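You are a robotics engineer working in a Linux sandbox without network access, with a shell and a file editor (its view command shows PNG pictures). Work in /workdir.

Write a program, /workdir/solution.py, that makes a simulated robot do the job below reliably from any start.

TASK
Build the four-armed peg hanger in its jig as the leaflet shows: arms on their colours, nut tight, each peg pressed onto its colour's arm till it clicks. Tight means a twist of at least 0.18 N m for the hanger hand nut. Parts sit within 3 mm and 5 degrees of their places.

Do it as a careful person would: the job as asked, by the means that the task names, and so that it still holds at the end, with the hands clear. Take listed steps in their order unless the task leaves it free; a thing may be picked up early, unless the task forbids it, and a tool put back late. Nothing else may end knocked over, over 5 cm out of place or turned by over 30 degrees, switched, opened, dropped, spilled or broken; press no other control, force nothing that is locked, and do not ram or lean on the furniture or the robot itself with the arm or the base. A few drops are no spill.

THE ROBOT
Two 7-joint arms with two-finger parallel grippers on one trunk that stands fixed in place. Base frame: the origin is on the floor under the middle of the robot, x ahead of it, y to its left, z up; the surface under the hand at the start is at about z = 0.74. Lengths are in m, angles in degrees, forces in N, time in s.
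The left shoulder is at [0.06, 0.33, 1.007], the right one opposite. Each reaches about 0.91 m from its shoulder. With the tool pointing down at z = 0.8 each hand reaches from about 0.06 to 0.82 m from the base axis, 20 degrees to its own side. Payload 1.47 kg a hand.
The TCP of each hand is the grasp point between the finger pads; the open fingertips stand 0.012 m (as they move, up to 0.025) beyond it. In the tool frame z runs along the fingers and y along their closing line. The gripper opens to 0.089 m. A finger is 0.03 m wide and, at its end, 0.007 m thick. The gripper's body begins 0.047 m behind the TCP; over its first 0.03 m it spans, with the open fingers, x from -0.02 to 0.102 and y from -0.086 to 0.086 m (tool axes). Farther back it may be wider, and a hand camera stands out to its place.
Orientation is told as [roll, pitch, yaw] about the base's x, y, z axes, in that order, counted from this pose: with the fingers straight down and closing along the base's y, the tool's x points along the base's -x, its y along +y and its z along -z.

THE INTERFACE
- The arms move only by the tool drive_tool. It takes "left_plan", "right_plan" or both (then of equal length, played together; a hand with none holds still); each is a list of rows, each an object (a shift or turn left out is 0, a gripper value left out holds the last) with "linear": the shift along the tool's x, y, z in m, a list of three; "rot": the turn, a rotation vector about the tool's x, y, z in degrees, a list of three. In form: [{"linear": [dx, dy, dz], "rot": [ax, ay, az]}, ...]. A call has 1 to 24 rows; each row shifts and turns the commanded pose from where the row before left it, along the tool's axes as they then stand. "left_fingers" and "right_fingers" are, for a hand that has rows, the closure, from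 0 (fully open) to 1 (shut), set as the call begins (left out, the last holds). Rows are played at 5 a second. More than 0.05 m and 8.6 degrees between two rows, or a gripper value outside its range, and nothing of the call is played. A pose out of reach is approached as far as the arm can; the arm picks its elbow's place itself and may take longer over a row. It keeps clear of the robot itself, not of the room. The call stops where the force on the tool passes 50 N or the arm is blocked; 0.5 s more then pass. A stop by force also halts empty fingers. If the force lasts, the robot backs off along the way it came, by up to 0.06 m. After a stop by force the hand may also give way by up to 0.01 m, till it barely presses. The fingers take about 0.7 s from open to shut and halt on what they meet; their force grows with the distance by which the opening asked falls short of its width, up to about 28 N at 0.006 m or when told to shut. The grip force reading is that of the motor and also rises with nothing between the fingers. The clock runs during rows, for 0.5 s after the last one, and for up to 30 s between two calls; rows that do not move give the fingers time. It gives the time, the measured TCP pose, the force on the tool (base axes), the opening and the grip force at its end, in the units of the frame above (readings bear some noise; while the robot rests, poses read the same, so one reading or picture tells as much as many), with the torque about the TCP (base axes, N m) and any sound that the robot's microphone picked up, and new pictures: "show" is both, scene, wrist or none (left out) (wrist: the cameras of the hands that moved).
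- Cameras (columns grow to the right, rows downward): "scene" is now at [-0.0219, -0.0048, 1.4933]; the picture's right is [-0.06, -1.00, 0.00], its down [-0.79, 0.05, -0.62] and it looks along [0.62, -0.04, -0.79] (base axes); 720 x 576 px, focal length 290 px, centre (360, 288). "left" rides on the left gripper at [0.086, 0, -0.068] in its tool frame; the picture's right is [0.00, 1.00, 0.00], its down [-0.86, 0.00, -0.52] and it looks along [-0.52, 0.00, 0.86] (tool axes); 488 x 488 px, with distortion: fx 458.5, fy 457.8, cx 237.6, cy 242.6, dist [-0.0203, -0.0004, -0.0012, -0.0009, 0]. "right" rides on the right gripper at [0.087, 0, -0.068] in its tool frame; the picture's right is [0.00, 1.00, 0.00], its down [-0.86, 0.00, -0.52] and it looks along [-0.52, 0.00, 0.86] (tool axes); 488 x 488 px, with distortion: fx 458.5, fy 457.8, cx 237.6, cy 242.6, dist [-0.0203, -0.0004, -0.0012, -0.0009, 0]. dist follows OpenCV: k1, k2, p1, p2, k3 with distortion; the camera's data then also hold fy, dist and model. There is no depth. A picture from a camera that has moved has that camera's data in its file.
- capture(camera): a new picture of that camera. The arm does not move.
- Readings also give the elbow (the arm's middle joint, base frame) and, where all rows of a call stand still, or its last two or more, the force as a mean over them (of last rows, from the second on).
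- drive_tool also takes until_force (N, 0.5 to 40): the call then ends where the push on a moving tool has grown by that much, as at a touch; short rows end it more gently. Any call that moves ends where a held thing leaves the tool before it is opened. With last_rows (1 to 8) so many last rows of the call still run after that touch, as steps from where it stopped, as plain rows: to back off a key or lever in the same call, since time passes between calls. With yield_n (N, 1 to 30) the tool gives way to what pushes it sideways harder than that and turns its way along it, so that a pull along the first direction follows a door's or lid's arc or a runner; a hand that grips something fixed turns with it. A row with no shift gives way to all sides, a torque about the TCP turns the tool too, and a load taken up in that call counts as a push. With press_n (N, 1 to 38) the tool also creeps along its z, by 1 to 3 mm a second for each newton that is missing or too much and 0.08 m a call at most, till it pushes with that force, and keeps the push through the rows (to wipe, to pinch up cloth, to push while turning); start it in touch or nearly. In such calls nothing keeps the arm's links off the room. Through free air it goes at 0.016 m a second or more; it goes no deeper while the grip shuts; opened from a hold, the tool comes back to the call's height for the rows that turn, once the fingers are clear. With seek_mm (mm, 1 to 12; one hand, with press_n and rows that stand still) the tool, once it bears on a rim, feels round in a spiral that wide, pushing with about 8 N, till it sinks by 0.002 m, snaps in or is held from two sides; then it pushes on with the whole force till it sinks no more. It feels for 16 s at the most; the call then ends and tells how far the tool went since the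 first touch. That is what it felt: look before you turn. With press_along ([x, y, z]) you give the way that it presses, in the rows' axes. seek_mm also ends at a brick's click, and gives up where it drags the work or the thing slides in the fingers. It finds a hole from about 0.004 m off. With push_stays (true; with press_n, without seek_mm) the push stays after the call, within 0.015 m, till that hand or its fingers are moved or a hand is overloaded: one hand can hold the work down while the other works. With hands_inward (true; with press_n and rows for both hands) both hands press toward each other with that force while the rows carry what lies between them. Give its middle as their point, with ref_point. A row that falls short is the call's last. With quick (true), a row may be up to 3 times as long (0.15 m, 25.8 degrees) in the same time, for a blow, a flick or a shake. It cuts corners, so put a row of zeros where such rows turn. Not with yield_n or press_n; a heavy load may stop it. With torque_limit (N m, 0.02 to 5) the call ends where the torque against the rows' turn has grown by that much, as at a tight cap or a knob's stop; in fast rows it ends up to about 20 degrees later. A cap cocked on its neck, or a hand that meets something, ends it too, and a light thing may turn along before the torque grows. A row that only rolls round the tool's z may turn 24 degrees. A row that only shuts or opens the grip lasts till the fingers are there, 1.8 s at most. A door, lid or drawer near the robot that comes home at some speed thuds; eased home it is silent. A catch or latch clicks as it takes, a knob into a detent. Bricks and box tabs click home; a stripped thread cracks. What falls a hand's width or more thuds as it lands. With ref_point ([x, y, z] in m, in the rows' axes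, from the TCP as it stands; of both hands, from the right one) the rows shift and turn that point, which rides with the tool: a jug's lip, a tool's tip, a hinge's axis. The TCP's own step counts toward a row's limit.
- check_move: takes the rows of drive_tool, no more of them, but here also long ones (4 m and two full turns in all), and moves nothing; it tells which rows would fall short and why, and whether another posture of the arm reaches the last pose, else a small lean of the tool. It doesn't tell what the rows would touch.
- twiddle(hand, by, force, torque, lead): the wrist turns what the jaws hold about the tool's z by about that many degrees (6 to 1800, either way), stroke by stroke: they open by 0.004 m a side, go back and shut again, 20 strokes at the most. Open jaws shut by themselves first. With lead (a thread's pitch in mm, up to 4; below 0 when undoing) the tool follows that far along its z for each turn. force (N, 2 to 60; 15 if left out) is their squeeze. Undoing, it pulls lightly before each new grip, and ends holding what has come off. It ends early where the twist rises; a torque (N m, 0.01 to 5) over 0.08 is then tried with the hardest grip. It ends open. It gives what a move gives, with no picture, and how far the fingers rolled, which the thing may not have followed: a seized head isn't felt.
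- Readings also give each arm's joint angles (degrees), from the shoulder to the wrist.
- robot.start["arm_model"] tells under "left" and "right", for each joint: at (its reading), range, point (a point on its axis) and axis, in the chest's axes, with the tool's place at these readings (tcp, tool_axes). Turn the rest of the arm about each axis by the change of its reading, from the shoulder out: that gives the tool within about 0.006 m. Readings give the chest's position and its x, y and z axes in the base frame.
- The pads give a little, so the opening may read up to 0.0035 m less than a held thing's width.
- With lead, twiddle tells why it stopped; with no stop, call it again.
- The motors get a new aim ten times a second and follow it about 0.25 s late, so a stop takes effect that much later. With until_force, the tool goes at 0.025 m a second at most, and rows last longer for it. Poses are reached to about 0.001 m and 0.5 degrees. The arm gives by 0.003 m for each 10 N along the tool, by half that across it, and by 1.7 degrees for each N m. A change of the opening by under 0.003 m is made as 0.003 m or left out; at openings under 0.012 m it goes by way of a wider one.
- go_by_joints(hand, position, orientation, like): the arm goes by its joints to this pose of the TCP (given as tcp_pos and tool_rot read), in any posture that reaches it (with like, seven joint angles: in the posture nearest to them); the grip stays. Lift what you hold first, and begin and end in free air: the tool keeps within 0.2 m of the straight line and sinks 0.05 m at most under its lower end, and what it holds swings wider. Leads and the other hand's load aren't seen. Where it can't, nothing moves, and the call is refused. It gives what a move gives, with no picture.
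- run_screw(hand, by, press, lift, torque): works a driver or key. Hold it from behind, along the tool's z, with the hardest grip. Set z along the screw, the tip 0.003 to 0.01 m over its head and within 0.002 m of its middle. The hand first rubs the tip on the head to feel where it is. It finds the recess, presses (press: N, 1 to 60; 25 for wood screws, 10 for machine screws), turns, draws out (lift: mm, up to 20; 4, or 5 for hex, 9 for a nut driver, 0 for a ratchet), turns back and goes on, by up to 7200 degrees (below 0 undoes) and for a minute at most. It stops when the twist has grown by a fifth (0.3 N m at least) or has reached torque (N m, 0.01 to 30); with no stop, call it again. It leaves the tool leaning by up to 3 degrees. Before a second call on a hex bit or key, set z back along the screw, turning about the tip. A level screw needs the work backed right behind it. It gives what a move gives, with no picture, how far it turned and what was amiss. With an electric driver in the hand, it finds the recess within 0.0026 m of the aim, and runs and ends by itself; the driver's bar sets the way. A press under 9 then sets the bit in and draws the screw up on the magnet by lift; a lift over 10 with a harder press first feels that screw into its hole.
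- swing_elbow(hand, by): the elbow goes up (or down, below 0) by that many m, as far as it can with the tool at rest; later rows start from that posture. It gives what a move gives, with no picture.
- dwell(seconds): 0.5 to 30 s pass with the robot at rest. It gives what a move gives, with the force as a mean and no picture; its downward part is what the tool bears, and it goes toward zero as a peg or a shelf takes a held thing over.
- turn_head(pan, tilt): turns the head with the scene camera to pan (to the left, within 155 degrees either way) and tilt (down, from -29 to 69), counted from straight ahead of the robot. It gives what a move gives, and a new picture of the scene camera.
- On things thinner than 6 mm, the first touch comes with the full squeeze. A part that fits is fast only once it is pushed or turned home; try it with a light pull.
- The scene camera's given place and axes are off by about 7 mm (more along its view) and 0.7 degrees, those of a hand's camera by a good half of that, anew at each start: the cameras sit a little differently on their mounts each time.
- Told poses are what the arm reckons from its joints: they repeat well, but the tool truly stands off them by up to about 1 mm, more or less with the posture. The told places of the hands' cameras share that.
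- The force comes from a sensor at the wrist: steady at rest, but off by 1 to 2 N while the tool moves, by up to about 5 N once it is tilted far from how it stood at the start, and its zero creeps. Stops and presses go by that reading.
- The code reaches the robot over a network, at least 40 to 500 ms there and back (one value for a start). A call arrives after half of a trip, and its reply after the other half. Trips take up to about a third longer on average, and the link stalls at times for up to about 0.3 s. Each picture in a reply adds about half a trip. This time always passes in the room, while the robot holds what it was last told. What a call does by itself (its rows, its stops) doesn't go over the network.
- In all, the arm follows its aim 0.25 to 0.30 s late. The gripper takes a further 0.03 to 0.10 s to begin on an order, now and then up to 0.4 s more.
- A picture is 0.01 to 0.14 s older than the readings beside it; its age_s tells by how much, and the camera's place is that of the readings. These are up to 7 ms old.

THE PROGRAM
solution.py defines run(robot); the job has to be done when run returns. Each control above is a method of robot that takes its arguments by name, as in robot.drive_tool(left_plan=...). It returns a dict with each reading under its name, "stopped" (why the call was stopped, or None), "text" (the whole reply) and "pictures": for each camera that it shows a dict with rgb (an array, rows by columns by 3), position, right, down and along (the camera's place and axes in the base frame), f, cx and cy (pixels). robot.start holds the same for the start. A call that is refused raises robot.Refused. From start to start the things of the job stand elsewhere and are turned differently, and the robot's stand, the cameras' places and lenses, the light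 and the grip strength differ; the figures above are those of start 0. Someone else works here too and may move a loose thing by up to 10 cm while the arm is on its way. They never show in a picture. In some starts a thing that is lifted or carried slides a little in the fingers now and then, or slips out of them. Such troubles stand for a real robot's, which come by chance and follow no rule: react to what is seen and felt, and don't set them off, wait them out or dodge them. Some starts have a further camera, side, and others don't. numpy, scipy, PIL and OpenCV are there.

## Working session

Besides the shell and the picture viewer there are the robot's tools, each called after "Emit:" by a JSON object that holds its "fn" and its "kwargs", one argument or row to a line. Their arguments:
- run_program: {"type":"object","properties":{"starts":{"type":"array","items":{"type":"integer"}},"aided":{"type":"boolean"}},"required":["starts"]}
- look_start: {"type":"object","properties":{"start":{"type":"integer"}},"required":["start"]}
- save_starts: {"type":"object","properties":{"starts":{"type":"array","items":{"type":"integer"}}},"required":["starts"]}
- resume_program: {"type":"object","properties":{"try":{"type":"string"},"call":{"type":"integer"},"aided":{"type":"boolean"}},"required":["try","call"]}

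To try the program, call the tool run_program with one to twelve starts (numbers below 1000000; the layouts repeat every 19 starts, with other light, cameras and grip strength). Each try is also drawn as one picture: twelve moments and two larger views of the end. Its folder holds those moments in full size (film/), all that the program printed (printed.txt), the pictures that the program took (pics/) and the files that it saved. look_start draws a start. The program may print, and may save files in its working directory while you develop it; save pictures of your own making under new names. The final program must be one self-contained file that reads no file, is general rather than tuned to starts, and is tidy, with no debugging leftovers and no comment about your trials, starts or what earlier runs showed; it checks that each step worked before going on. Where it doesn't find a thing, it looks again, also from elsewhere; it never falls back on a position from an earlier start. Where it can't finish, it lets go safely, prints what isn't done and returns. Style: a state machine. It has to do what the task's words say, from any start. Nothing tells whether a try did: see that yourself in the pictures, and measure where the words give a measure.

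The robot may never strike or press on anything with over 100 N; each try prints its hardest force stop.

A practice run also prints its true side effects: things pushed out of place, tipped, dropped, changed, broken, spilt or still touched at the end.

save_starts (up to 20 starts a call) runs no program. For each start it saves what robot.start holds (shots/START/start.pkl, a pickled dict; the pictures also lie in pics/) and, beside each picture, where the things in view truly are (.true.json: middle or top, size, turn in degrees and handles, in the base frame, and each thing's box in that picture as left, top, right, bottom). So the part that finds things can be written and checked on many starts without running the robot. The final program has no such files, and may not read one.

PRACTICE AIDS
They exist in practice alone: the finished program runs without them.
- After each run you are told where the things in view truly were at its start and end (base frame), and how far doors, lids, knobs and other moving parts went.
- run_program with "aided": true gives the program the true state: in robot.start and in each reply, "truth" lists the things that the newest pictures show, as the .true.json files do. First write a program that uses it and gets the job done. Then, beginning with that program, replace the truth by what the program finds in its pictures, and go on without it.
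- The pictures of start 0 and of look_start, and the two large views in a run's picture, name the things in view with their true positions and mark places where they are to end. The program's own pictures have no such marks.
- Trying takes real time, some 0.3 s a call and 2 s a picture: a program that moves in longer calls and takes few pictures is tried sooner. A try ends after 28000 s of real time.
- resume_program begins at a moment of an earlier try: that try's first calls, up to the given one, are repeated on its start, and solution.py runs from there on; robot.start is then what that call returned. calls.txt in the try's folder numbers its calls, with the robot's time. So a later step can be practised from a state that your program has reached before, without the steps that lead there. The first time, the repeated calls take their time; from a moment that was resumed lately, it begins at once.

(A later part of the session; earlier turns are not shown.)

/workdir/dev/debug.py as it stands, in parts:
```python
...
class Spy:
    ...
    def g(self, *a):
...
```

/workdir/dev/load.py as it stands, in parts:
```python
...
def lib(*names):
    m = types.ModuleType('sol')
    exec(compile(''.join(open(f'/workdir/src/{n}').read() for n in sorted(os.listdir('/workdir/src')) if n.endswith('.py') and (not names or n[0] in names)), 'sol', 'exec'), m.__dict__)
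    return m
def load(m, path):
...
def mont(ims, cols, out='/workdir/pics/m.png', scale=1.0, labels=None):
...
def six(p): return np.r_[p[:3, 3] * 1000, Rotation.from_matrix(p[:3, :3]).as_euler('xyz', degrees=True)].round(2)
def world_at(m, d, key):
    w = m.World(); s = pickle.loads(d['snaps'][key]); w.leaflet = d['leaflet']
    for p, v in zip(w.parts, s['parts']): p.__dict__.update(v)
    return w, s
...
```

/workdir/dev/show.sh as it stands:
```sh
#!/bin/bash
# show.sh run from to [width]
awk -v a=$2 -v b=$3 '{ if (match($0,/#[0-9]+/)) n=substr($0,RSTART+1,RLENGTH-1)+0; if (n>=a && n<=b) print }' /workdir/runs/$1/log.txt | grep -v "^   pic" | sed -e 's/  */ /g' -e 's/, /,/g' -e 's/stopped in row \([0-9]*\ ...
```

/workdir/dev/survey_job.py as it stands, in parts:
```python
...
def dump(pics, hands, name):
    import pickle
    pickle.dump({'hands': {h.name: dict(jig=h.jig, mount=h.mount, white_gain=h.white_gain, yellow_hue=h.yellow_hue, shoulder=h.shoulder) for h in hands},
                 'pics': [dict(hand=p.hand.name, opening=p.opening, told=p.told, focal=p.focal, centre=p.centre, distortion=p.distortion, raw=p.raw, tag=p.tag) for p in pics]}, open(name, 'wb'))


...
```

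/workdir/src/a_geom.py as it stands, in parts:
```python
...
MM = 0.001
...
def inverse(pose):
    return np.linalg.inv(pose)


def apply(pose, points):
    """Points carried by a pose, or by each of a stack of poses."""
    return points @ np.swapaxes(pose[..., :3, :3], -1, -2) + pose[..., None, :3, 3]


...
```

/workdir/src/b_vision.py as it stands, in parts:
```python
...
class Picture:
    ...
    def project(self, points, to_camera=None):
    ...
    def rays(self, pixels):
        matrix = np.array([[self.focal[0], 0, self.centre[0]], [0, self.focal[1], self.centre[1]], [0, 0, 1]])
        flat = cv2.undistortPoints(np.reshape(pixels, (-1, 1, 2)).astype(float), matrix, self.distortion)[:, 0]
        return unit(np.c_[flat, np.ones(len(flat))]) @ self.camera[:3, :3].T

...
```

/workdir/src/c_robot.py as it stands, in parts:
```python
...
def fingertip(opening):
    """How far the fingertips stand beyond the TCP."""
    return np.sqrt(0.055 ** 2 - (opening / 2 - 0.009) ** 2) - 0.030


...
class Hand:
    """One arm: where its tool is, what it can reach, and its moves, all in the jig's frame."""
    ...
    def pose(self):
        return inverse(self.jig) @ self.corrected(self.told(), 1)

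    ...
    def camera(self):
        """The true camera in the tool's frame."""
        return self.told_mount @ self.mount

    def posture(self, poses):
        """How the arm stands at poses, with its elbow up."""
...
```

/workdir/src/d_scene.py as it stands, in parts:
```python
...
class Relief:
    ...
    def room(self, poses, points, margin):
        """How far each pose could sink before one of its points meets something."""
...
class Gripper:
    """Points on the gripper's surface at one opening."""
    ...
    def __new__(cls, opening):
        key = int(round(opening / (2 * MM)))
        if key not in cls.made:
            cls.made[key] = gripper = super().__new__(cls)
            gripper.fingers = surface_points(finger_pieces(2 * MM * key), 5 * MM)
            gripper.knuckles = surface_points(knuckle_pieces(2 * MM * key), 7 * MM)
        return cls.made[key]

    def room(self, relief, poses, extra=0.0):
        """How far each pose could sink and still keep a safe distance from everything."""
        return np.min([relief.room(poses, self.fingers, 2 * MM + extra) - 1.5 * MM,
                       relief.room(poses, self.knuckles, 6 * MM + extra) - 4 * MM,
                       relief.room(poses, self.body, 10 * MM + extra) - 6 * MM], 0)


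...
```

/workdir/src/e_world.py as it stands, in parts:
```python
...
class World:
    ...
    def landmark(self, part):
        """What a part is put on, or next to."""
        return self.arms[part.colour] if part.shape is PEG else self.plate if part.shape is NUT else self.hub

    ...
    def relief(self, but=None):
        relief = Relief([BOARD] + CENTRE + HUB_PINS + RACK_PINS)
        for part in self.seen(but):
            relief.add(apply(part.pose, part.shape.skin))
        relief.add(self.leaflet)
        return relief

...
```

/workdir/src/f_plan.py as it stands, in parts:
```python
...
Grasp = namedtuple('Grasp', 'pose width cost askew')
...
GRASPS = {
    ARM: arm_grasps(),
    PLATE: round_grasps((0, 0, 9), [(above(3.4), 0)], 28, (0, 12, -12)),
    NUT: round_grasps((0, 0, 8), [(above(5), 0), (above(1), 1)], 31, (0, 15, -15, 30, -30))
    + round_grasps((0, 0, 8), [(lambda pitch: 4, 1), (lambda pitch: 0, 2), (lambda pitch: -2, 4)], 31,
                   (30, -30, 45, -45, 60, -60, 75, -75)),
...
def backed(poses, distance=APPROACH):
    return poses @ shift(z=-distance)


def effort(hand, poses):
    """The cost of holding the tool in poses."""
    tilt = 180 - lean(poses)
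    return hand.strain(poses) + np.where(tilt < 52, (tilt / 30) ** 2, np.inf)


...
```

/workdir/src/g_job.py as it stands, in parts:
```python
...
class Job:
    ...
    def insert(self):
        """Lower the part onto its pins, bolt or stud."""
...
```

View /workdir/pics/m.png

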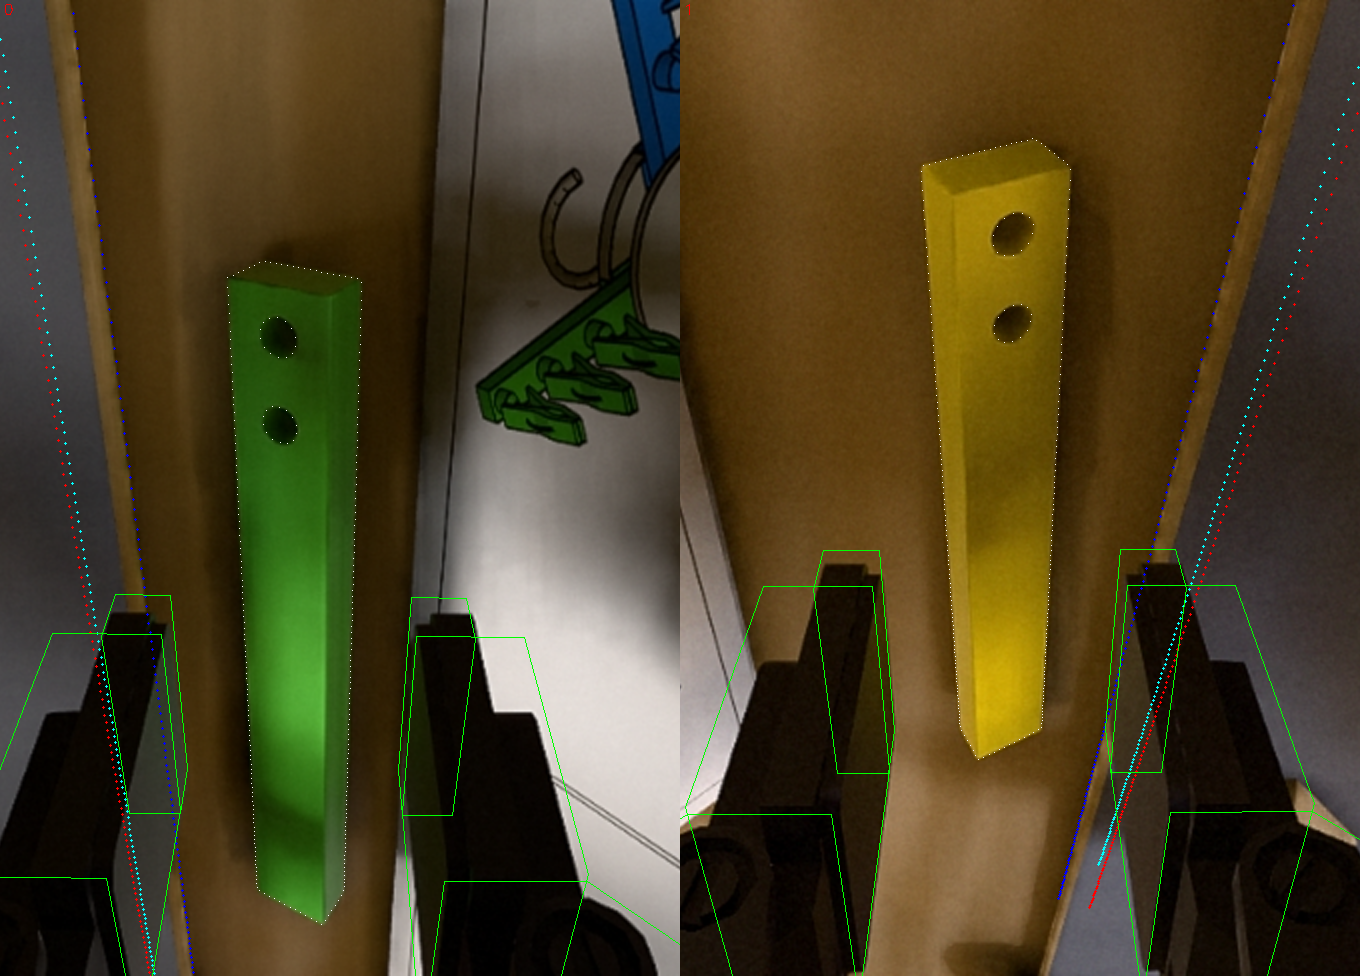

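```bash
cd /workdir && cat > dev/t17.py <<'EOF'
import sys; sys.path.insert(0,'dev')
from load import *
m=lib(); ims=[]; MM=1e-3
hands,pics,d=load(m,'runs/015_start45/dump.pkl'); p=pics[53]
print('opening',p.opening,'tip',m.fingertip(p.opening))
for px in ((197,712),(236,712),(260,613),(300,613),(686,712),(642,712)):
    r=p.rays(np.array([px],float)/2)[0]; T=m.inverse(p.tool); o=m.apply(T,p.camera[None,:3,3])[0]; r=T[:3,:3]@r
    print(px,[((o+r*(z-o[2])/r[2])*1e3).round(1).tolist() for z in (m.fingertip(p.opening),m.fingertip(p.opening)-0.008,m.fingertip(p.opening)-0.014)])
far=[q for q in pics if q.tag=='survey']
for q in [far[7],far[9],far[18],far[20]]:
    im=q.raw.copy(); c=np.array([(-150,-378),(150,-378),(150,378),(-150,378),(-150,-378)])*MM
    for a,b in zip(c,c[1:]):
        pts=np.c_[np.linspace(a,b,90),np.full(90,-0.086)]
        for u in q.project(pts): cv2.circle(im,tuple(np.rint(u).astype(int).tolist()),0,(255,0,0),-1)
    ims.append(im)
mont(ims,4,scale=0.75)
EOF
python3 dev/t17.py; grep "STATE\|TROUBLE\|  grasp\|recognise\|short\|let go" runs/015_start56/log.txt | grep -v "next_step\|recover" | sed 's/  */ /g' | cut -c1-150 | awk '/STATE pick.*yellow peg/{c++} c>=3' | head -40
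```

```text
opening 0.0307 tip 0.024632202042385226
(197, 712) [[-4.9, -34.2, 24.6], [3.3, -30.9, 16.6], [9.4, -28.4, 10.6]]
(236, 712) [[-4.8, -28.7, 24.6], [3.4, -25.9, 16.6], [9.5, -23.8, 10.6]]
(260, 613) [[13.0, -23.3, 24.6], [19.6, -21.0, 16.6], [24.6, -19.2, 10.6]]
(300, 613) [[13.1, -18.2, 24.6], [19.7, -16.3, 16.6], [24.6, -14.8, 10.6]]
(686, 712) [[-4.0, 33.8, 24.6], [4.1, 31.2, 16.6], [10.1, 29.3, 10.6]]
(642, 712) [[-4.1, 27.7, 24.6], [4.0, 25.6, 16.6], [10.1, 24.1, 10.6]]
STATE pick #496 yellow peg
 grasp left [ -5.47 0.26 54.54 179.98 24.03 179.99] askew False w 0.012 cpu 0.2
STATE deliver #508 yellow peg
 grasp left [ -5.47 0.26 54.54 179.98 24.03 179.99] askew False w 0.012 cpu 0.0
STATE set_down #508 yellow peg
 let go yellow peg [-99.65 -83.13 -95.91 0.08 -0.37 164.38] True
STATE examine #515 yellow peg
 recognise yellow peg pics [104, 105, 106] clump 956 [ 88. 209. -60.] sup 0.55 n 138 pose [ 80.15 203.2 -84.54 -0.84 11.95 32.49]
TROUBLE Lost it is not where it was
STATE search #524 yellow peg
 recognise yellow peg pics [110, 111, 112] clump 956 [ 88. 209. -60.] sup 0.40 n 94 pose [ 80.04 203.29 -85.35 -0.59 12.32 33.23]
 recognise yellow peg pics [131] clump 296 [ 360. -405. -48.] sup 0.38 n 23 pose [ 375.1 -418.78 -49.83 -50.67 75.85 99.94]
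TROUBLE Trouble it is not to be found
STATE take_stock #639 yellow peg
 recognise yellow peg pics [163, 165, 162, 164] clump 321 [ 89. 210. -59.] sup 0.98 n 165 pose [ 88.59 209.13 -84.96 0.54 -0.29 -150.15]
STATE examine #669 yellow peg
 recognise yellow peg pics [168, 169, 170] clump 1017 [ 89. 209. -60.] sup 0.93 n 232 pose [ 88.78 209.49 -85.26 -0. 0.05 -149.27]
STATE plan #676 yellow peg
 grasp left [ 2.89 0. 55.61 180. -12. 180. ] askew False w 0.012 cpu 0.4
STATE pick #676 yellow peg
 grasp left [ 2.99 0.25 56.1 180. -12.17 179.97] askew False w 0.012 cpu 0.2
STATE deliver #687 yellow peg
 grasp left [ 2.99 0.25 56.1 180. -12.17 179.97] askew False w 0.012 cpu 0.0
STATE set_down #687 yellow peg
 let go yellow peg [-186.42 -166.53 -96.16 -0.13 0.07 -16.1 ] True
STATE examine #694 yellow peg
 recognise yellow peg pics [174, 175, 176] clump 537 [ 89. 329. -57.] sup 0.26 n 77 pose [ 71.12 317.66 -45.14 177.83 -66.65 34.69]
TROUBLE Lost it is not where it was
STATE give_up #702 yellow peg
STATE withdraw #702 yellow peg
```

View /workdir/pics/m.png

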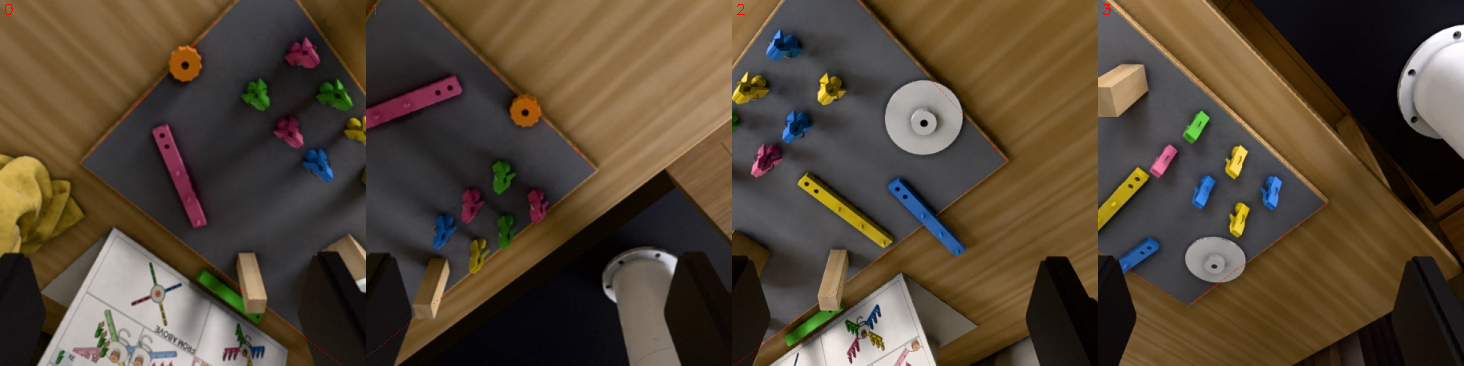

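```bash
cd /workdir && cat > dev/t18.py <<'EOF'
import sys; sys.path.insert(0,'dev')
from load import *
m=lib(); MM=1e-3
def hands_at(s):
    out=[]
    for n in ('right','left'):
        H=m.Hand.__new__(m.Hand); H.__dict__.update(s['hands'][n]); H.name=n; H.side=1 if n=='left' else -1; out.append(H)
    return out
if __name__=='__main__':
  hands,pics,d=load(m,'runs/015_start56/dump.pkl')
  for k in ((496,'pick'),(508,'deliver'),(676,'pick'),(687,'deliver')):
    w,s=world_at(m,d,k); part=w.parts[s['part']]; H=[h for h in hands_at(s) if h.name==s['hand']][0]; g=m.Grasp(*s['grasp'])
    seats=w.landmark(part).pose@s['rest']['places']; rel=w.relief(part); P=seats@g.pose
    print(k,'spare',H.posture(P).spare*1e3,'bend',H.posture(P).bend,'twist',H.posture(P).twist,'effort',m.effort(H,P),'room',m.Gripper(g.width+0.009).room(rel,P)*1e3,m.Gripper(g.width+0.009).room(rel,m.backed(P))*1e3, 'back spare',H.posture(m.backed(P)).spare*1e3)
  print(w.leaflet[[0,-1]])
  for pitch in (0,12,24,36,48):
    for sg in (1,-1):
      for gr in m.GRASPS[m.PEG]:
        if abs(six(gr.pose)[4]-sg*pitch)<1 and abs(gr.pose[1,1])>.9 and gr.pose[1,1]>0:
            P=seats@gr.pose; print(sg*pitch,H.posture(P).spare*1e3,m.effort(H,P),m.Gripper(0.021).room(rel,P)*1e3)
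EOF
python3 dev/t18.py;  dev/pg.sh 015_start56 | cut -c1-200; n=$(grep -m1 "does not go down" -B1 runs/015_start56/log.txt | grep -o "#[0-9]*" | tr -d '#'); dev/show.sh 015_start56 $((n-6)) $((n+14)) 170 | grep -v "^ #.* [rl] 2 "
```

```text
(496, 'pick') spare [ -0.26 -92.08] bend [ 80.66 100.51] twist [104.83 -59.64] effort [inf inf] room [ 5.37 23.88] [43.43 75.26] back spare [  -3.7  -110.38]
(508, 'deliver') spare [ -0.05 -92.17] bend [ 80.64 100.49] twist [104.85 -59.64] effort [inf inf] room [ 5.15 23.69] [43.24 75.03] back spare [  -3.47 -110.46]
(676, 'pick') spare [-67.01 -20.01] bend [94.74 84.54] twist [118.03 -69.76] effort [inf inf] room [26.82 26.34] [77.01 51.19] back spare [-81.63 -27.01]
(687, 'deliver') spare [-67.29 -20.  ] bend [94.87 84.51] twist [118.1  -69.81] effort [inf inf] room [27.28 26.8 ] [77.53 51.6 ] back spare [-82.   -26.98]
[[ 0.24 -0.26 -0.1 ]
 [ 0.51  0.22  0.17]]
0 [-42.62 -42.62] [inf inf] [29.43 29.43]
0 [-42.62 -42.62] [inf inf] [29.43 29.43]
12 [-20.01 -67.01] [inf inf] [24.11 31.77]
-12 [-67.01 -20.01] [inf inf] [26.82 26.34]
24 [ -0.26 -92.08] [inf inf] [ 5.37 23.88]
-24 [-92.08  -0.26] [inf inf] [23.88 23.88]
36 [  14.21 -116.73] [2.27  inf] [-9.57 22.14]
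-36 [-116.73   14.21] [ inf 2.27] [22.14  4.37]
48 [  23.68 -139.93] [2.91  inf] [-29.66  21.2 ]
-48 [-139.93   23.68] [ inf 2.91] [21.2  -9.79]
015_start56
del #329 pi hold 0.91/49 (0.3,-0.1,0.0) pi.arm 0.99/85 (0.0,0.1,0.5) h-44.5 r p12 | touch (0.4,0.1,3.8) n7 Fz19 side2.6 end (0.3,-0.2,-1.4) True
del #359 pi hold 0.94/51 (0.1,-0.1,0.1) pi.arm 1.00/108 (-0.8,-0.3,0.3) h-44.2 r p12 | touch (0.1,-0.1,4.4) n7 Fz18 side2.2 end (0.2,0.7,-0.8) True
del #389 pi hold 0.91/58 (1.1,-0.1,0.3) pi.arm 1.00/47 (-1.1,0.5,0.1) h-44.1 r p24 | touch (-0.3,0.2,5.2) STRAIGHTEN n10 Fz27 side2.0 end (-1.1,-0.3,-1.9) True+ n15 Fz27 side2.0 end (-1.5,2.5,-1.8) Tr
del #427 ye hold 0.62/39 (0.5,0.1,0.8) ye.arm 0.97/94 (-0.0,0.9,0.6) h45.6 l p24 | touch (0.3,0.4,5.5) n9 Fz19 side2.2 Trouble it does not click
rea #446 ye wo.posts 0.79/256 (-0.3,0.4,0.0) h0.0 ye.arm 0.78/126 (0.7,-0.7,-0.2) h45.4 bl.arm 1.00/215 (-0.1,0.3,-2.6) h132.6 gr.arm 0.95/144 (0.0,0.0,1.5) h-133.1 pi.arm 0.98/95 (-0.1,-0.5,-0.6) h-4
del #453 ye hold 0.77/47 (1.4,-0.1,0.0) ye.arm 0.93/99 (0.0,0.4,-0.1) h45.3 l p24 | touch (-0.4,0.1,5.0) n7 Fz17 side1.6 end (-0.3,0.9,-1.5) True
del #478 ye hold 0.81/50 (1.7,-0.0,0.3) ye.arm 0.92/103 (-0.4,-1.4,0.6) h45.8 l p24 | touch (-0.4,-0.1,5.0) n8 Fz21 side1.8 end (-0.4,0.2,-0.9) True
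del #508 ye l p24 hold 0.84/53 (0.0,0.0,-1.0) end (-99.7,-83.1,-95.9) True Lost it is not where it was
del #687 ye l p-12 hold 0.91/32 (0.4,-0.1,1.3) end (-186.4,-166.5,-96.2) True Lost it is not where it was
 measure green arm pics [28] sup 0.97 n 106 pose [ -62.67 -62.06 17.25 -0.12 0.08 -135.06] step [-0. -0.06 0.01 -0.01 -0.04 0.05]
 measure green arm pics [28] sup 1.00 n 107 pose [ -62.75 -62.17 17.3 -0.12 -0.45 -135. ] step [ 0.07 -0.02 -0.32 0. -0.57 -0. ]
 measure white hub pics [28] sup 1.00 n 1 pose [-0.33 -0.02 0. -0. 0. -0.02] step [-0.33 -0.02 0. -0. 0. -0.02]
 grasp right [ 35.98 0.11 29.79 179.99 -13.97 180. ] askew False w 0.018 cpu 0.1
STATE insert #90 green arm
 #96 t159.8 r 7 l_force=4 [0.5735,-0.1176,0.877] F [0.0,0.0,-0.1] T [-0.01,0.0,-0.01] w 0.018 28.0 row4 TOUCH
TROUBLE Trouble it does not go down
STATE recover #96 green arm
 #97 t160.9 r 3 [0.5731,-0.1175,0.902] F [0.0,0.1,-0.6] T [-0.01,0.01,0.0] w 0.018 27.8 
STATE realign #97 green arm
 #98 t164.2 r 13 [0.5108,0.0256,1.1439] F [0.0,0.0,0.1] T [0.0,-0.01,0.0] w 0.018 27.7 
 #100 t167.7 r 14 [0.6653,-0.0252,1.1827] F [0.1,0.1,-0.2] T [-0.02,0.02,-0.01] w 0.018 27.3 
 #102 t171.6 r 16 [0.5974,-0.1757,1.1442] F [0.0,0.0,-0.2] T [0.0,0.0,-0.01] w 0.018 28.4 
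 measure wood posts pics [29,30,31] sup 0.60 n 265 pose [ 0.34 -0.41 -0.01 0.01 -0.02 -0.05] step [ 0.34 -0.41 -0.01 0.01 -0.02 -0.05]
STATE deliver #103 green arm
 #104 t174.5 r 10 [0.5855,-0.1452,1.0078] F [-0.1,-0.1,-0.1] T [0.0,-0.01,-0.01] w 0.018 28.0 
 #105 t176.9 r 9 [0.574,-0.1179,0.8868] F [0.0,0.0,-0.2] T [0.0,0.01,0.0] w 0.018 28.1 
 measure green arm pics [32] sup 0.98 n 100 pose [ -61.76 -62.3 17.54 -0.08 0.24 -135.09] step [-0. 0. 0.01 -0.01 -0.01 0.02]
 measure green arm pics [32] sup 0.97 n 100 pose [ -61.75 -62.28 17.48 -0.08 0.29 -135.1 ] step [-0.01 -0.01 0.1 -0.01 0.04 0.03]
 measure white hub pics [32] sup 1.00 n 2 pose [-0.12 -0.02 0. -0. 0. 0.01] step [-0.12 -0.02 0. -0. 0. 0.01]
 grasp right [ 35.98 0.11 29.8 179.99 -13.98 -179.98] askew False w 0.018 cpu 0.2
STATE insert #106 green arm
```

```bash
cd /workdir && wc -l src/*.py dev/*.py dev/*.sh && cat src/a_geom.py
```

```text
   202 src/a_geom.py
   442 src/b_vision.py
   251 src/c_robot.py
   126 src/d_scene.py
   150 src/e_world.py
   173 src/f_plan.py
   538 src/g_job.py
    39 dev/base.py
    15 dev/c1.py
    16 dev/c2.py
    21 dev/col1.py
    14 dev/col2.py
   102 dev/debug.py
    22 dev/e1.py
    26 dev/e2.py
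    28 dev/e3.py
    42 dev/e4.py
    27 dev/e5.py
     4 dev/ed.py
    10 dev/el.py
    18 dev/fk.py
    41 dev/load.py
    72 dev/meas.py
    35 dev/meas2.py
    10 dev/meas3.py
    10 dev/meas4.py
    15 dev/mont.py
    19 dev/pegs.py
    83 dev/survey_job.py
    11 dev/t1.py
    13 dev/t10.py
    16 dev/t11.py
    17 dev/t12.py
     9 dev/t13.py
    19 dev/t14.py
     8 dev/t15.py
    20 dev/t16.py
    16 dev/t17.py
    20 dev/t18.py
    21 dev/t2.py
    24 dev/t3.py
     9 dev/t4.py
    18 dev/t5.py
     8 dev/t6.py
    49 dev/t7.py
    29 dev/t8.py
    33 dev/t9.py
    32 dev/v1.py
    16 dev/v2.py
    13 dev/v3.py
     6 dev/build.sh
    30 dev/pg.sh
     3 dev/show.sh
  2991 total
"""Build the four-armed peg hanger in its jig.

Both hand cameras are calibrated on the hub's coloured seats. From then on all
poses are 4 x 4 matrices in the jig's frame: the origin is the middle of the
hub's top, z is up and x points between the yellow and the pink seat. Parts are
found by colour, measured by fitting their outlines, and moved with grasps that
are checked for reach and clearance. A state machine (class Job) takes the
leaflet's steps in order and checks each one before it goes on.
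"""
import itertools
from collections import Counter, namedtuple

import cv2
import numpy as np
from scipy import ndimage
from scipy.spatial import ConvexHull
from scipy.spatial.transform import Rotation

MM = 0.001


# ---------------------------------------------------------------- rigid motions

def frame(position=(0, 0, 0), rotation=np.eye(3)):
    pose = np.eye(4)
    pose[:3, :3], pose[:3, 3] = rotation, position
    return pose


def shift(x=0.0, y=0.0, z=0.0):
    return frame((x, y, z))


def turn(axis, degrees):
    return frame(rotation=Rotation.from_euler(axis, degrees, degrees=True).as_matrix())


def nudge(step):
    """The motion for a shift (m) and a rotation vector (rad), six numbers."""
    return frame(step[:3], Rotation.from_rotvec(step[3:6]).as_matrix())


def step_between(first, second):
    """The six numbers that nudge first, in its own axes, to second."""
    change = inverse(first) @ second
    return np.r_[change[:3, 3], Rotation.from_matrix(change[:3, :3]).as_rotvec()]


def gap(first, second):
    """Distance (m) and angle (degrees) between two poses."""
    step = step_between(first, second)
    return np.linalg.norm(step[:3]), np.degrees(np.linalg.norm(step[3:]))


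def inverse(pose):
    return np.linalg.inv(pose)


def apply(pose, points):
    """Points carried by a pose, or by each of a stack of poses."""
    return points @ np.swapaxes(pose[..., :3, :3], -1, -2) + pose[..., None, :3, 3]


def raised(pose, height):
    pose = pose.copy()
    pose[..., 2, 3] += height
    return pose


def unit(vector):
    return vector / (np.linalg.norm(vector, axis=-1, keepdims=True) + 1e-12)


def dot(first, second):
    return (first * second).sum(-1)


def heading(pose):
    return np.degrees(np.arctan2(pose[1, 0], pose[0, 0]))


def level(pose, height):
    """A pose laid flat at a height."""
    return shift(*pose[:2, 3], height) @ turn('z', heading(pose))


def lean(pose):
    """Degrees between a pose's z and the vertical, upward."""
    return np.degrees(np.arccos(np.clip(pose[..., 2, 2], -1, 1)))


def swing(first, second):
    """Rotation vector of the shortest turn from one direction to another."""
    axis = np.cross(first, second)
    return unit(axis) * np.arctan2(np.linalg.norm(axis), dot(first, second))


def spread(shift_mm, turn_degrees):
    """Standard deviations of the six numbers of a step."""
    return np.r_[np.broadcast_to(shift_mm, 3) * MM, np.radians(np.broadcast_to(turn_degrees, 3))]


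DOWN = turn('y', 180)       # the tool with its fingers straight down


# ---------------------------------------------------------------- shapes (mm)

def box(xs, ys, zs):
    return np.array(list(itertools.product(xs, ys, zs))) * MM


def lathe(profile, x=0.0, sides=20):
    """A convex round piece from (radius, height) pairs."""
    angles = np.arange(sides) * 2 * np.pi / sides
    return np.array([(x + r * np.cos(a), r * np.sin(a), z) for r, z in profile for a in angles]) * MM


def slab(outline, half_width):
    """A convex outline in x and z, drawn out along y."""
    return np.array([(x, y, z) for x, z in outline for y in (-half_width, half_width)]) * MM


def surface_points(pieces, spacing):
    """Points all over convex pieces, about spacing apart."""
    points = []
    for piece in pieces:
        for a, b, c in piece[ConvexHull(piece).simplices]:
            count = int(2 * max(map(np.linalg.norm, (a - b, b - c, c - a))) / spacing) + 1
            i, j = np.triu_indices(count + 1)
            points.append(a + np.outer(i, b - c) / count + np.outer(j, c - a) / count)
    points = np.concatenate(points)
    _, kept = np.unique(np.round(points / spacing), axis=0, return_index=True)
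    return np.concatenate([points[kept]] + [piece for piece in pieces if len(piece) <= 12])


class Shape:
    """A kind of part.

    pieces are convex, and so are the fewer blocks that enclose them; ribs may stand off them by roughness. entry
    is how far the part goes down over its pins or stud. postures are the ways to lie that a search tries, with
    the longest side along x; look_alikes are the turns that leave the outline nearly as it is. rims are the
    holes as (x, z, radius, side of z that they face), marks the holes and studs as (x, z, side).
    """

    def __init__(self, name, pieces, blocks=(), height=0, entry=0, postures=(), look_alikes=(), rims=(), marks=(),
                 roughness=0.0):
        self.name, self.pieces, self.blocks, self.marks = name, pieces, blocks, marks
        self.roughness = roughness * MM
        self.rims = [(x * MM, z * MM, radius * MM, side) for x, z, radius, side in rims]
        self.middle, self.entry = np.array([0, 0, height / 2 * MM]), entry * MM
        self.postures = [turn('zxy', angles) for angles in postures]
        self.look_alikes = [np.eye(4)] + [frame(self.middle) @ turn(axis, 180) @ frame(-self.middle) for axis in look_alikes]
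        self.cloud = surface_points(pieces, 4 * MM)
        self.skin = surface_points(pieces, 1.5 * MM)
        self.size = np.linalg.norm(self.cloud - self.middle, axis=1).max()


def mirrored(outline):
    return [slab(outline, 6), slab([(-x, z) for x, z in outline], 6)]


STUDS, HOLES = (-14.5, 25.5, 65.5), (-66.5, -51.5)      # along an arm, from its middle
BAR = box((-74.5, 74.5), (-9, 9), (0, 10))
ARM = Shape('arm', [BAR] + [lathe([(2.5, 10), (2.5, 15), (1.3, 17)], x, 10) for x in STUDS], [BAR], 10, 9.5,
            [(0, roll, 0) for roll in (0, 45, 90, 135)], 'xyz',
            [(x, z, 3.25, side) for x in HOLES for z, side in ((10, 1), (0, -1))],
            [(x, z, side) for x in HOLES for z, side in ((10, 1), (0, -1))] + [(x, 12, 1) for x in STUDS])
PLATE = Shape('clamp plate', [lathe([(44, 0), (44, 4)], sides=48), lathe([(14, 4), (14, 14)])],
              [lathe([(44.5, 0), (44.5, 4)]), lathe([(14.5, 4), (14.5, 14)], sides=12)], 4, 20,
              [(0, 0, 0), (0, 18, 0), (0, -18, 0), (0, 0, 18), (0, 0, -18)], 'x', [(0, 14, 4.5, 1), (0, 0, 4.5, -1)])
NUT = Shape('nut', [lathe([(15.9, 0), (16.7, 1.5), (16.7, 14.5), (15.9, 16)], sides=24)],
            [lathe([(17.5, 0), (17.5, 16)], sides=12)], 16, 6,
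            [(0, 0, 0), (0, 45, 0), (0, -45, 0), (0, 0, 45), (0, 0, -45), (0, 90, 0), (0, 0, 90)], '',
            [(0, 16, 4, 1), (0, 0, 4, -1)], roughness=0.5)
PEG = Shape('peg', [lathe([(6, 0), (6, 8), (2.2, 12)], sides=16), lathe([(2.2, 12), (2.2, 31)], sides=8)]
            + mirrored([(13.3, 12), (10.5, 12), (0.3, 32), (6.2, 31)])
            + mirrored([(0.3, 32), (6.2, 31), (7, 42), (2.8, 42)])
            + mirrored([(2.8, 42), (7, 42), (3.3, 56), (0.2, 56), (0.2, 53)]),
            [slab([(side * x, z) for x, z in ((6, 0), (13.3, 12), (7, 42), (3.3, 56)) for side in (1, -1)], 6)], 56, 7,
            [(yaw, 0, pitch) for pitch in (90, -90) for yaw in (0, 45, 90, 135)])

SEATS = {'yellow': 45, 'blue': 135, 'green': -135, 'pink': -45}     # directions from the hub's middle
PEG_ORDER = ('pink', 'yellow', 'blue', 'green')
ARM_RADIUS = 88.5 * MM              # from the hub's middle to a seated arm's middle
HUB_PLAY = 0.95                     # how many degrees the hub turns either way in the jig
ARM_TOP, PLATE_TOP = 10 * MM, 24 * MM
BOARD_Z, TABLE_Z = -86 * MM, -100 * MM
BOARD = box((-150, 140), (-378, 378), (-100, -86))
POST_BLOCKS = [apply(turn('z', angle), box((138, 162), (-14, 14), (-86, 0))) for angle in SEATS.values()]
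POSTS = Shape('posts', POST_BLOCKS, POST_BLOCKS)
HUB = Shape('hub', [lathe([(45.8, -7), (45.8, 0)], sides=48)], [lathe([(46.3, -7), (46.3, 0)])])
CENTRE = [*HUB.pieces, lathe([(4, 0), (4, 30)], sides=8), box((-29, 29), (-40, 40), (-86, -6))]
HUB_PINS = [apply(turn('z', angle), lathe([(2.8, 0), (2.8, 9.5)], x, 8)) for angle in SEATS.values() for x in (22, 37)]
RACK = [shift(x * MM, side * y * MM, BOARD_Z) for x in (-62, -120) for y in (185, 243, 301) for side in (1, -1)]
RACK_PINS = [apply(pose, lathe([(2.5, 0), (2.5, 8)], sides=8)) for pose in RACK]
SEARCH_FROM, SEARCH_TO = (-0.3, -0.56), (0.36, 0.56)
LEAFLET_WIDTH, LEAFLET_HEIGHT, LEAFLET_SLOPE = 0.43, 0.275, 1.8
HUB_ABOVE_FLOOR = 0.74 - TABLE_Z    # roughly; the cameras measure it


def arm_seat(colour):
    return turn('z', SEATS[colour]) @ shift(ARM_RADIUS)
```

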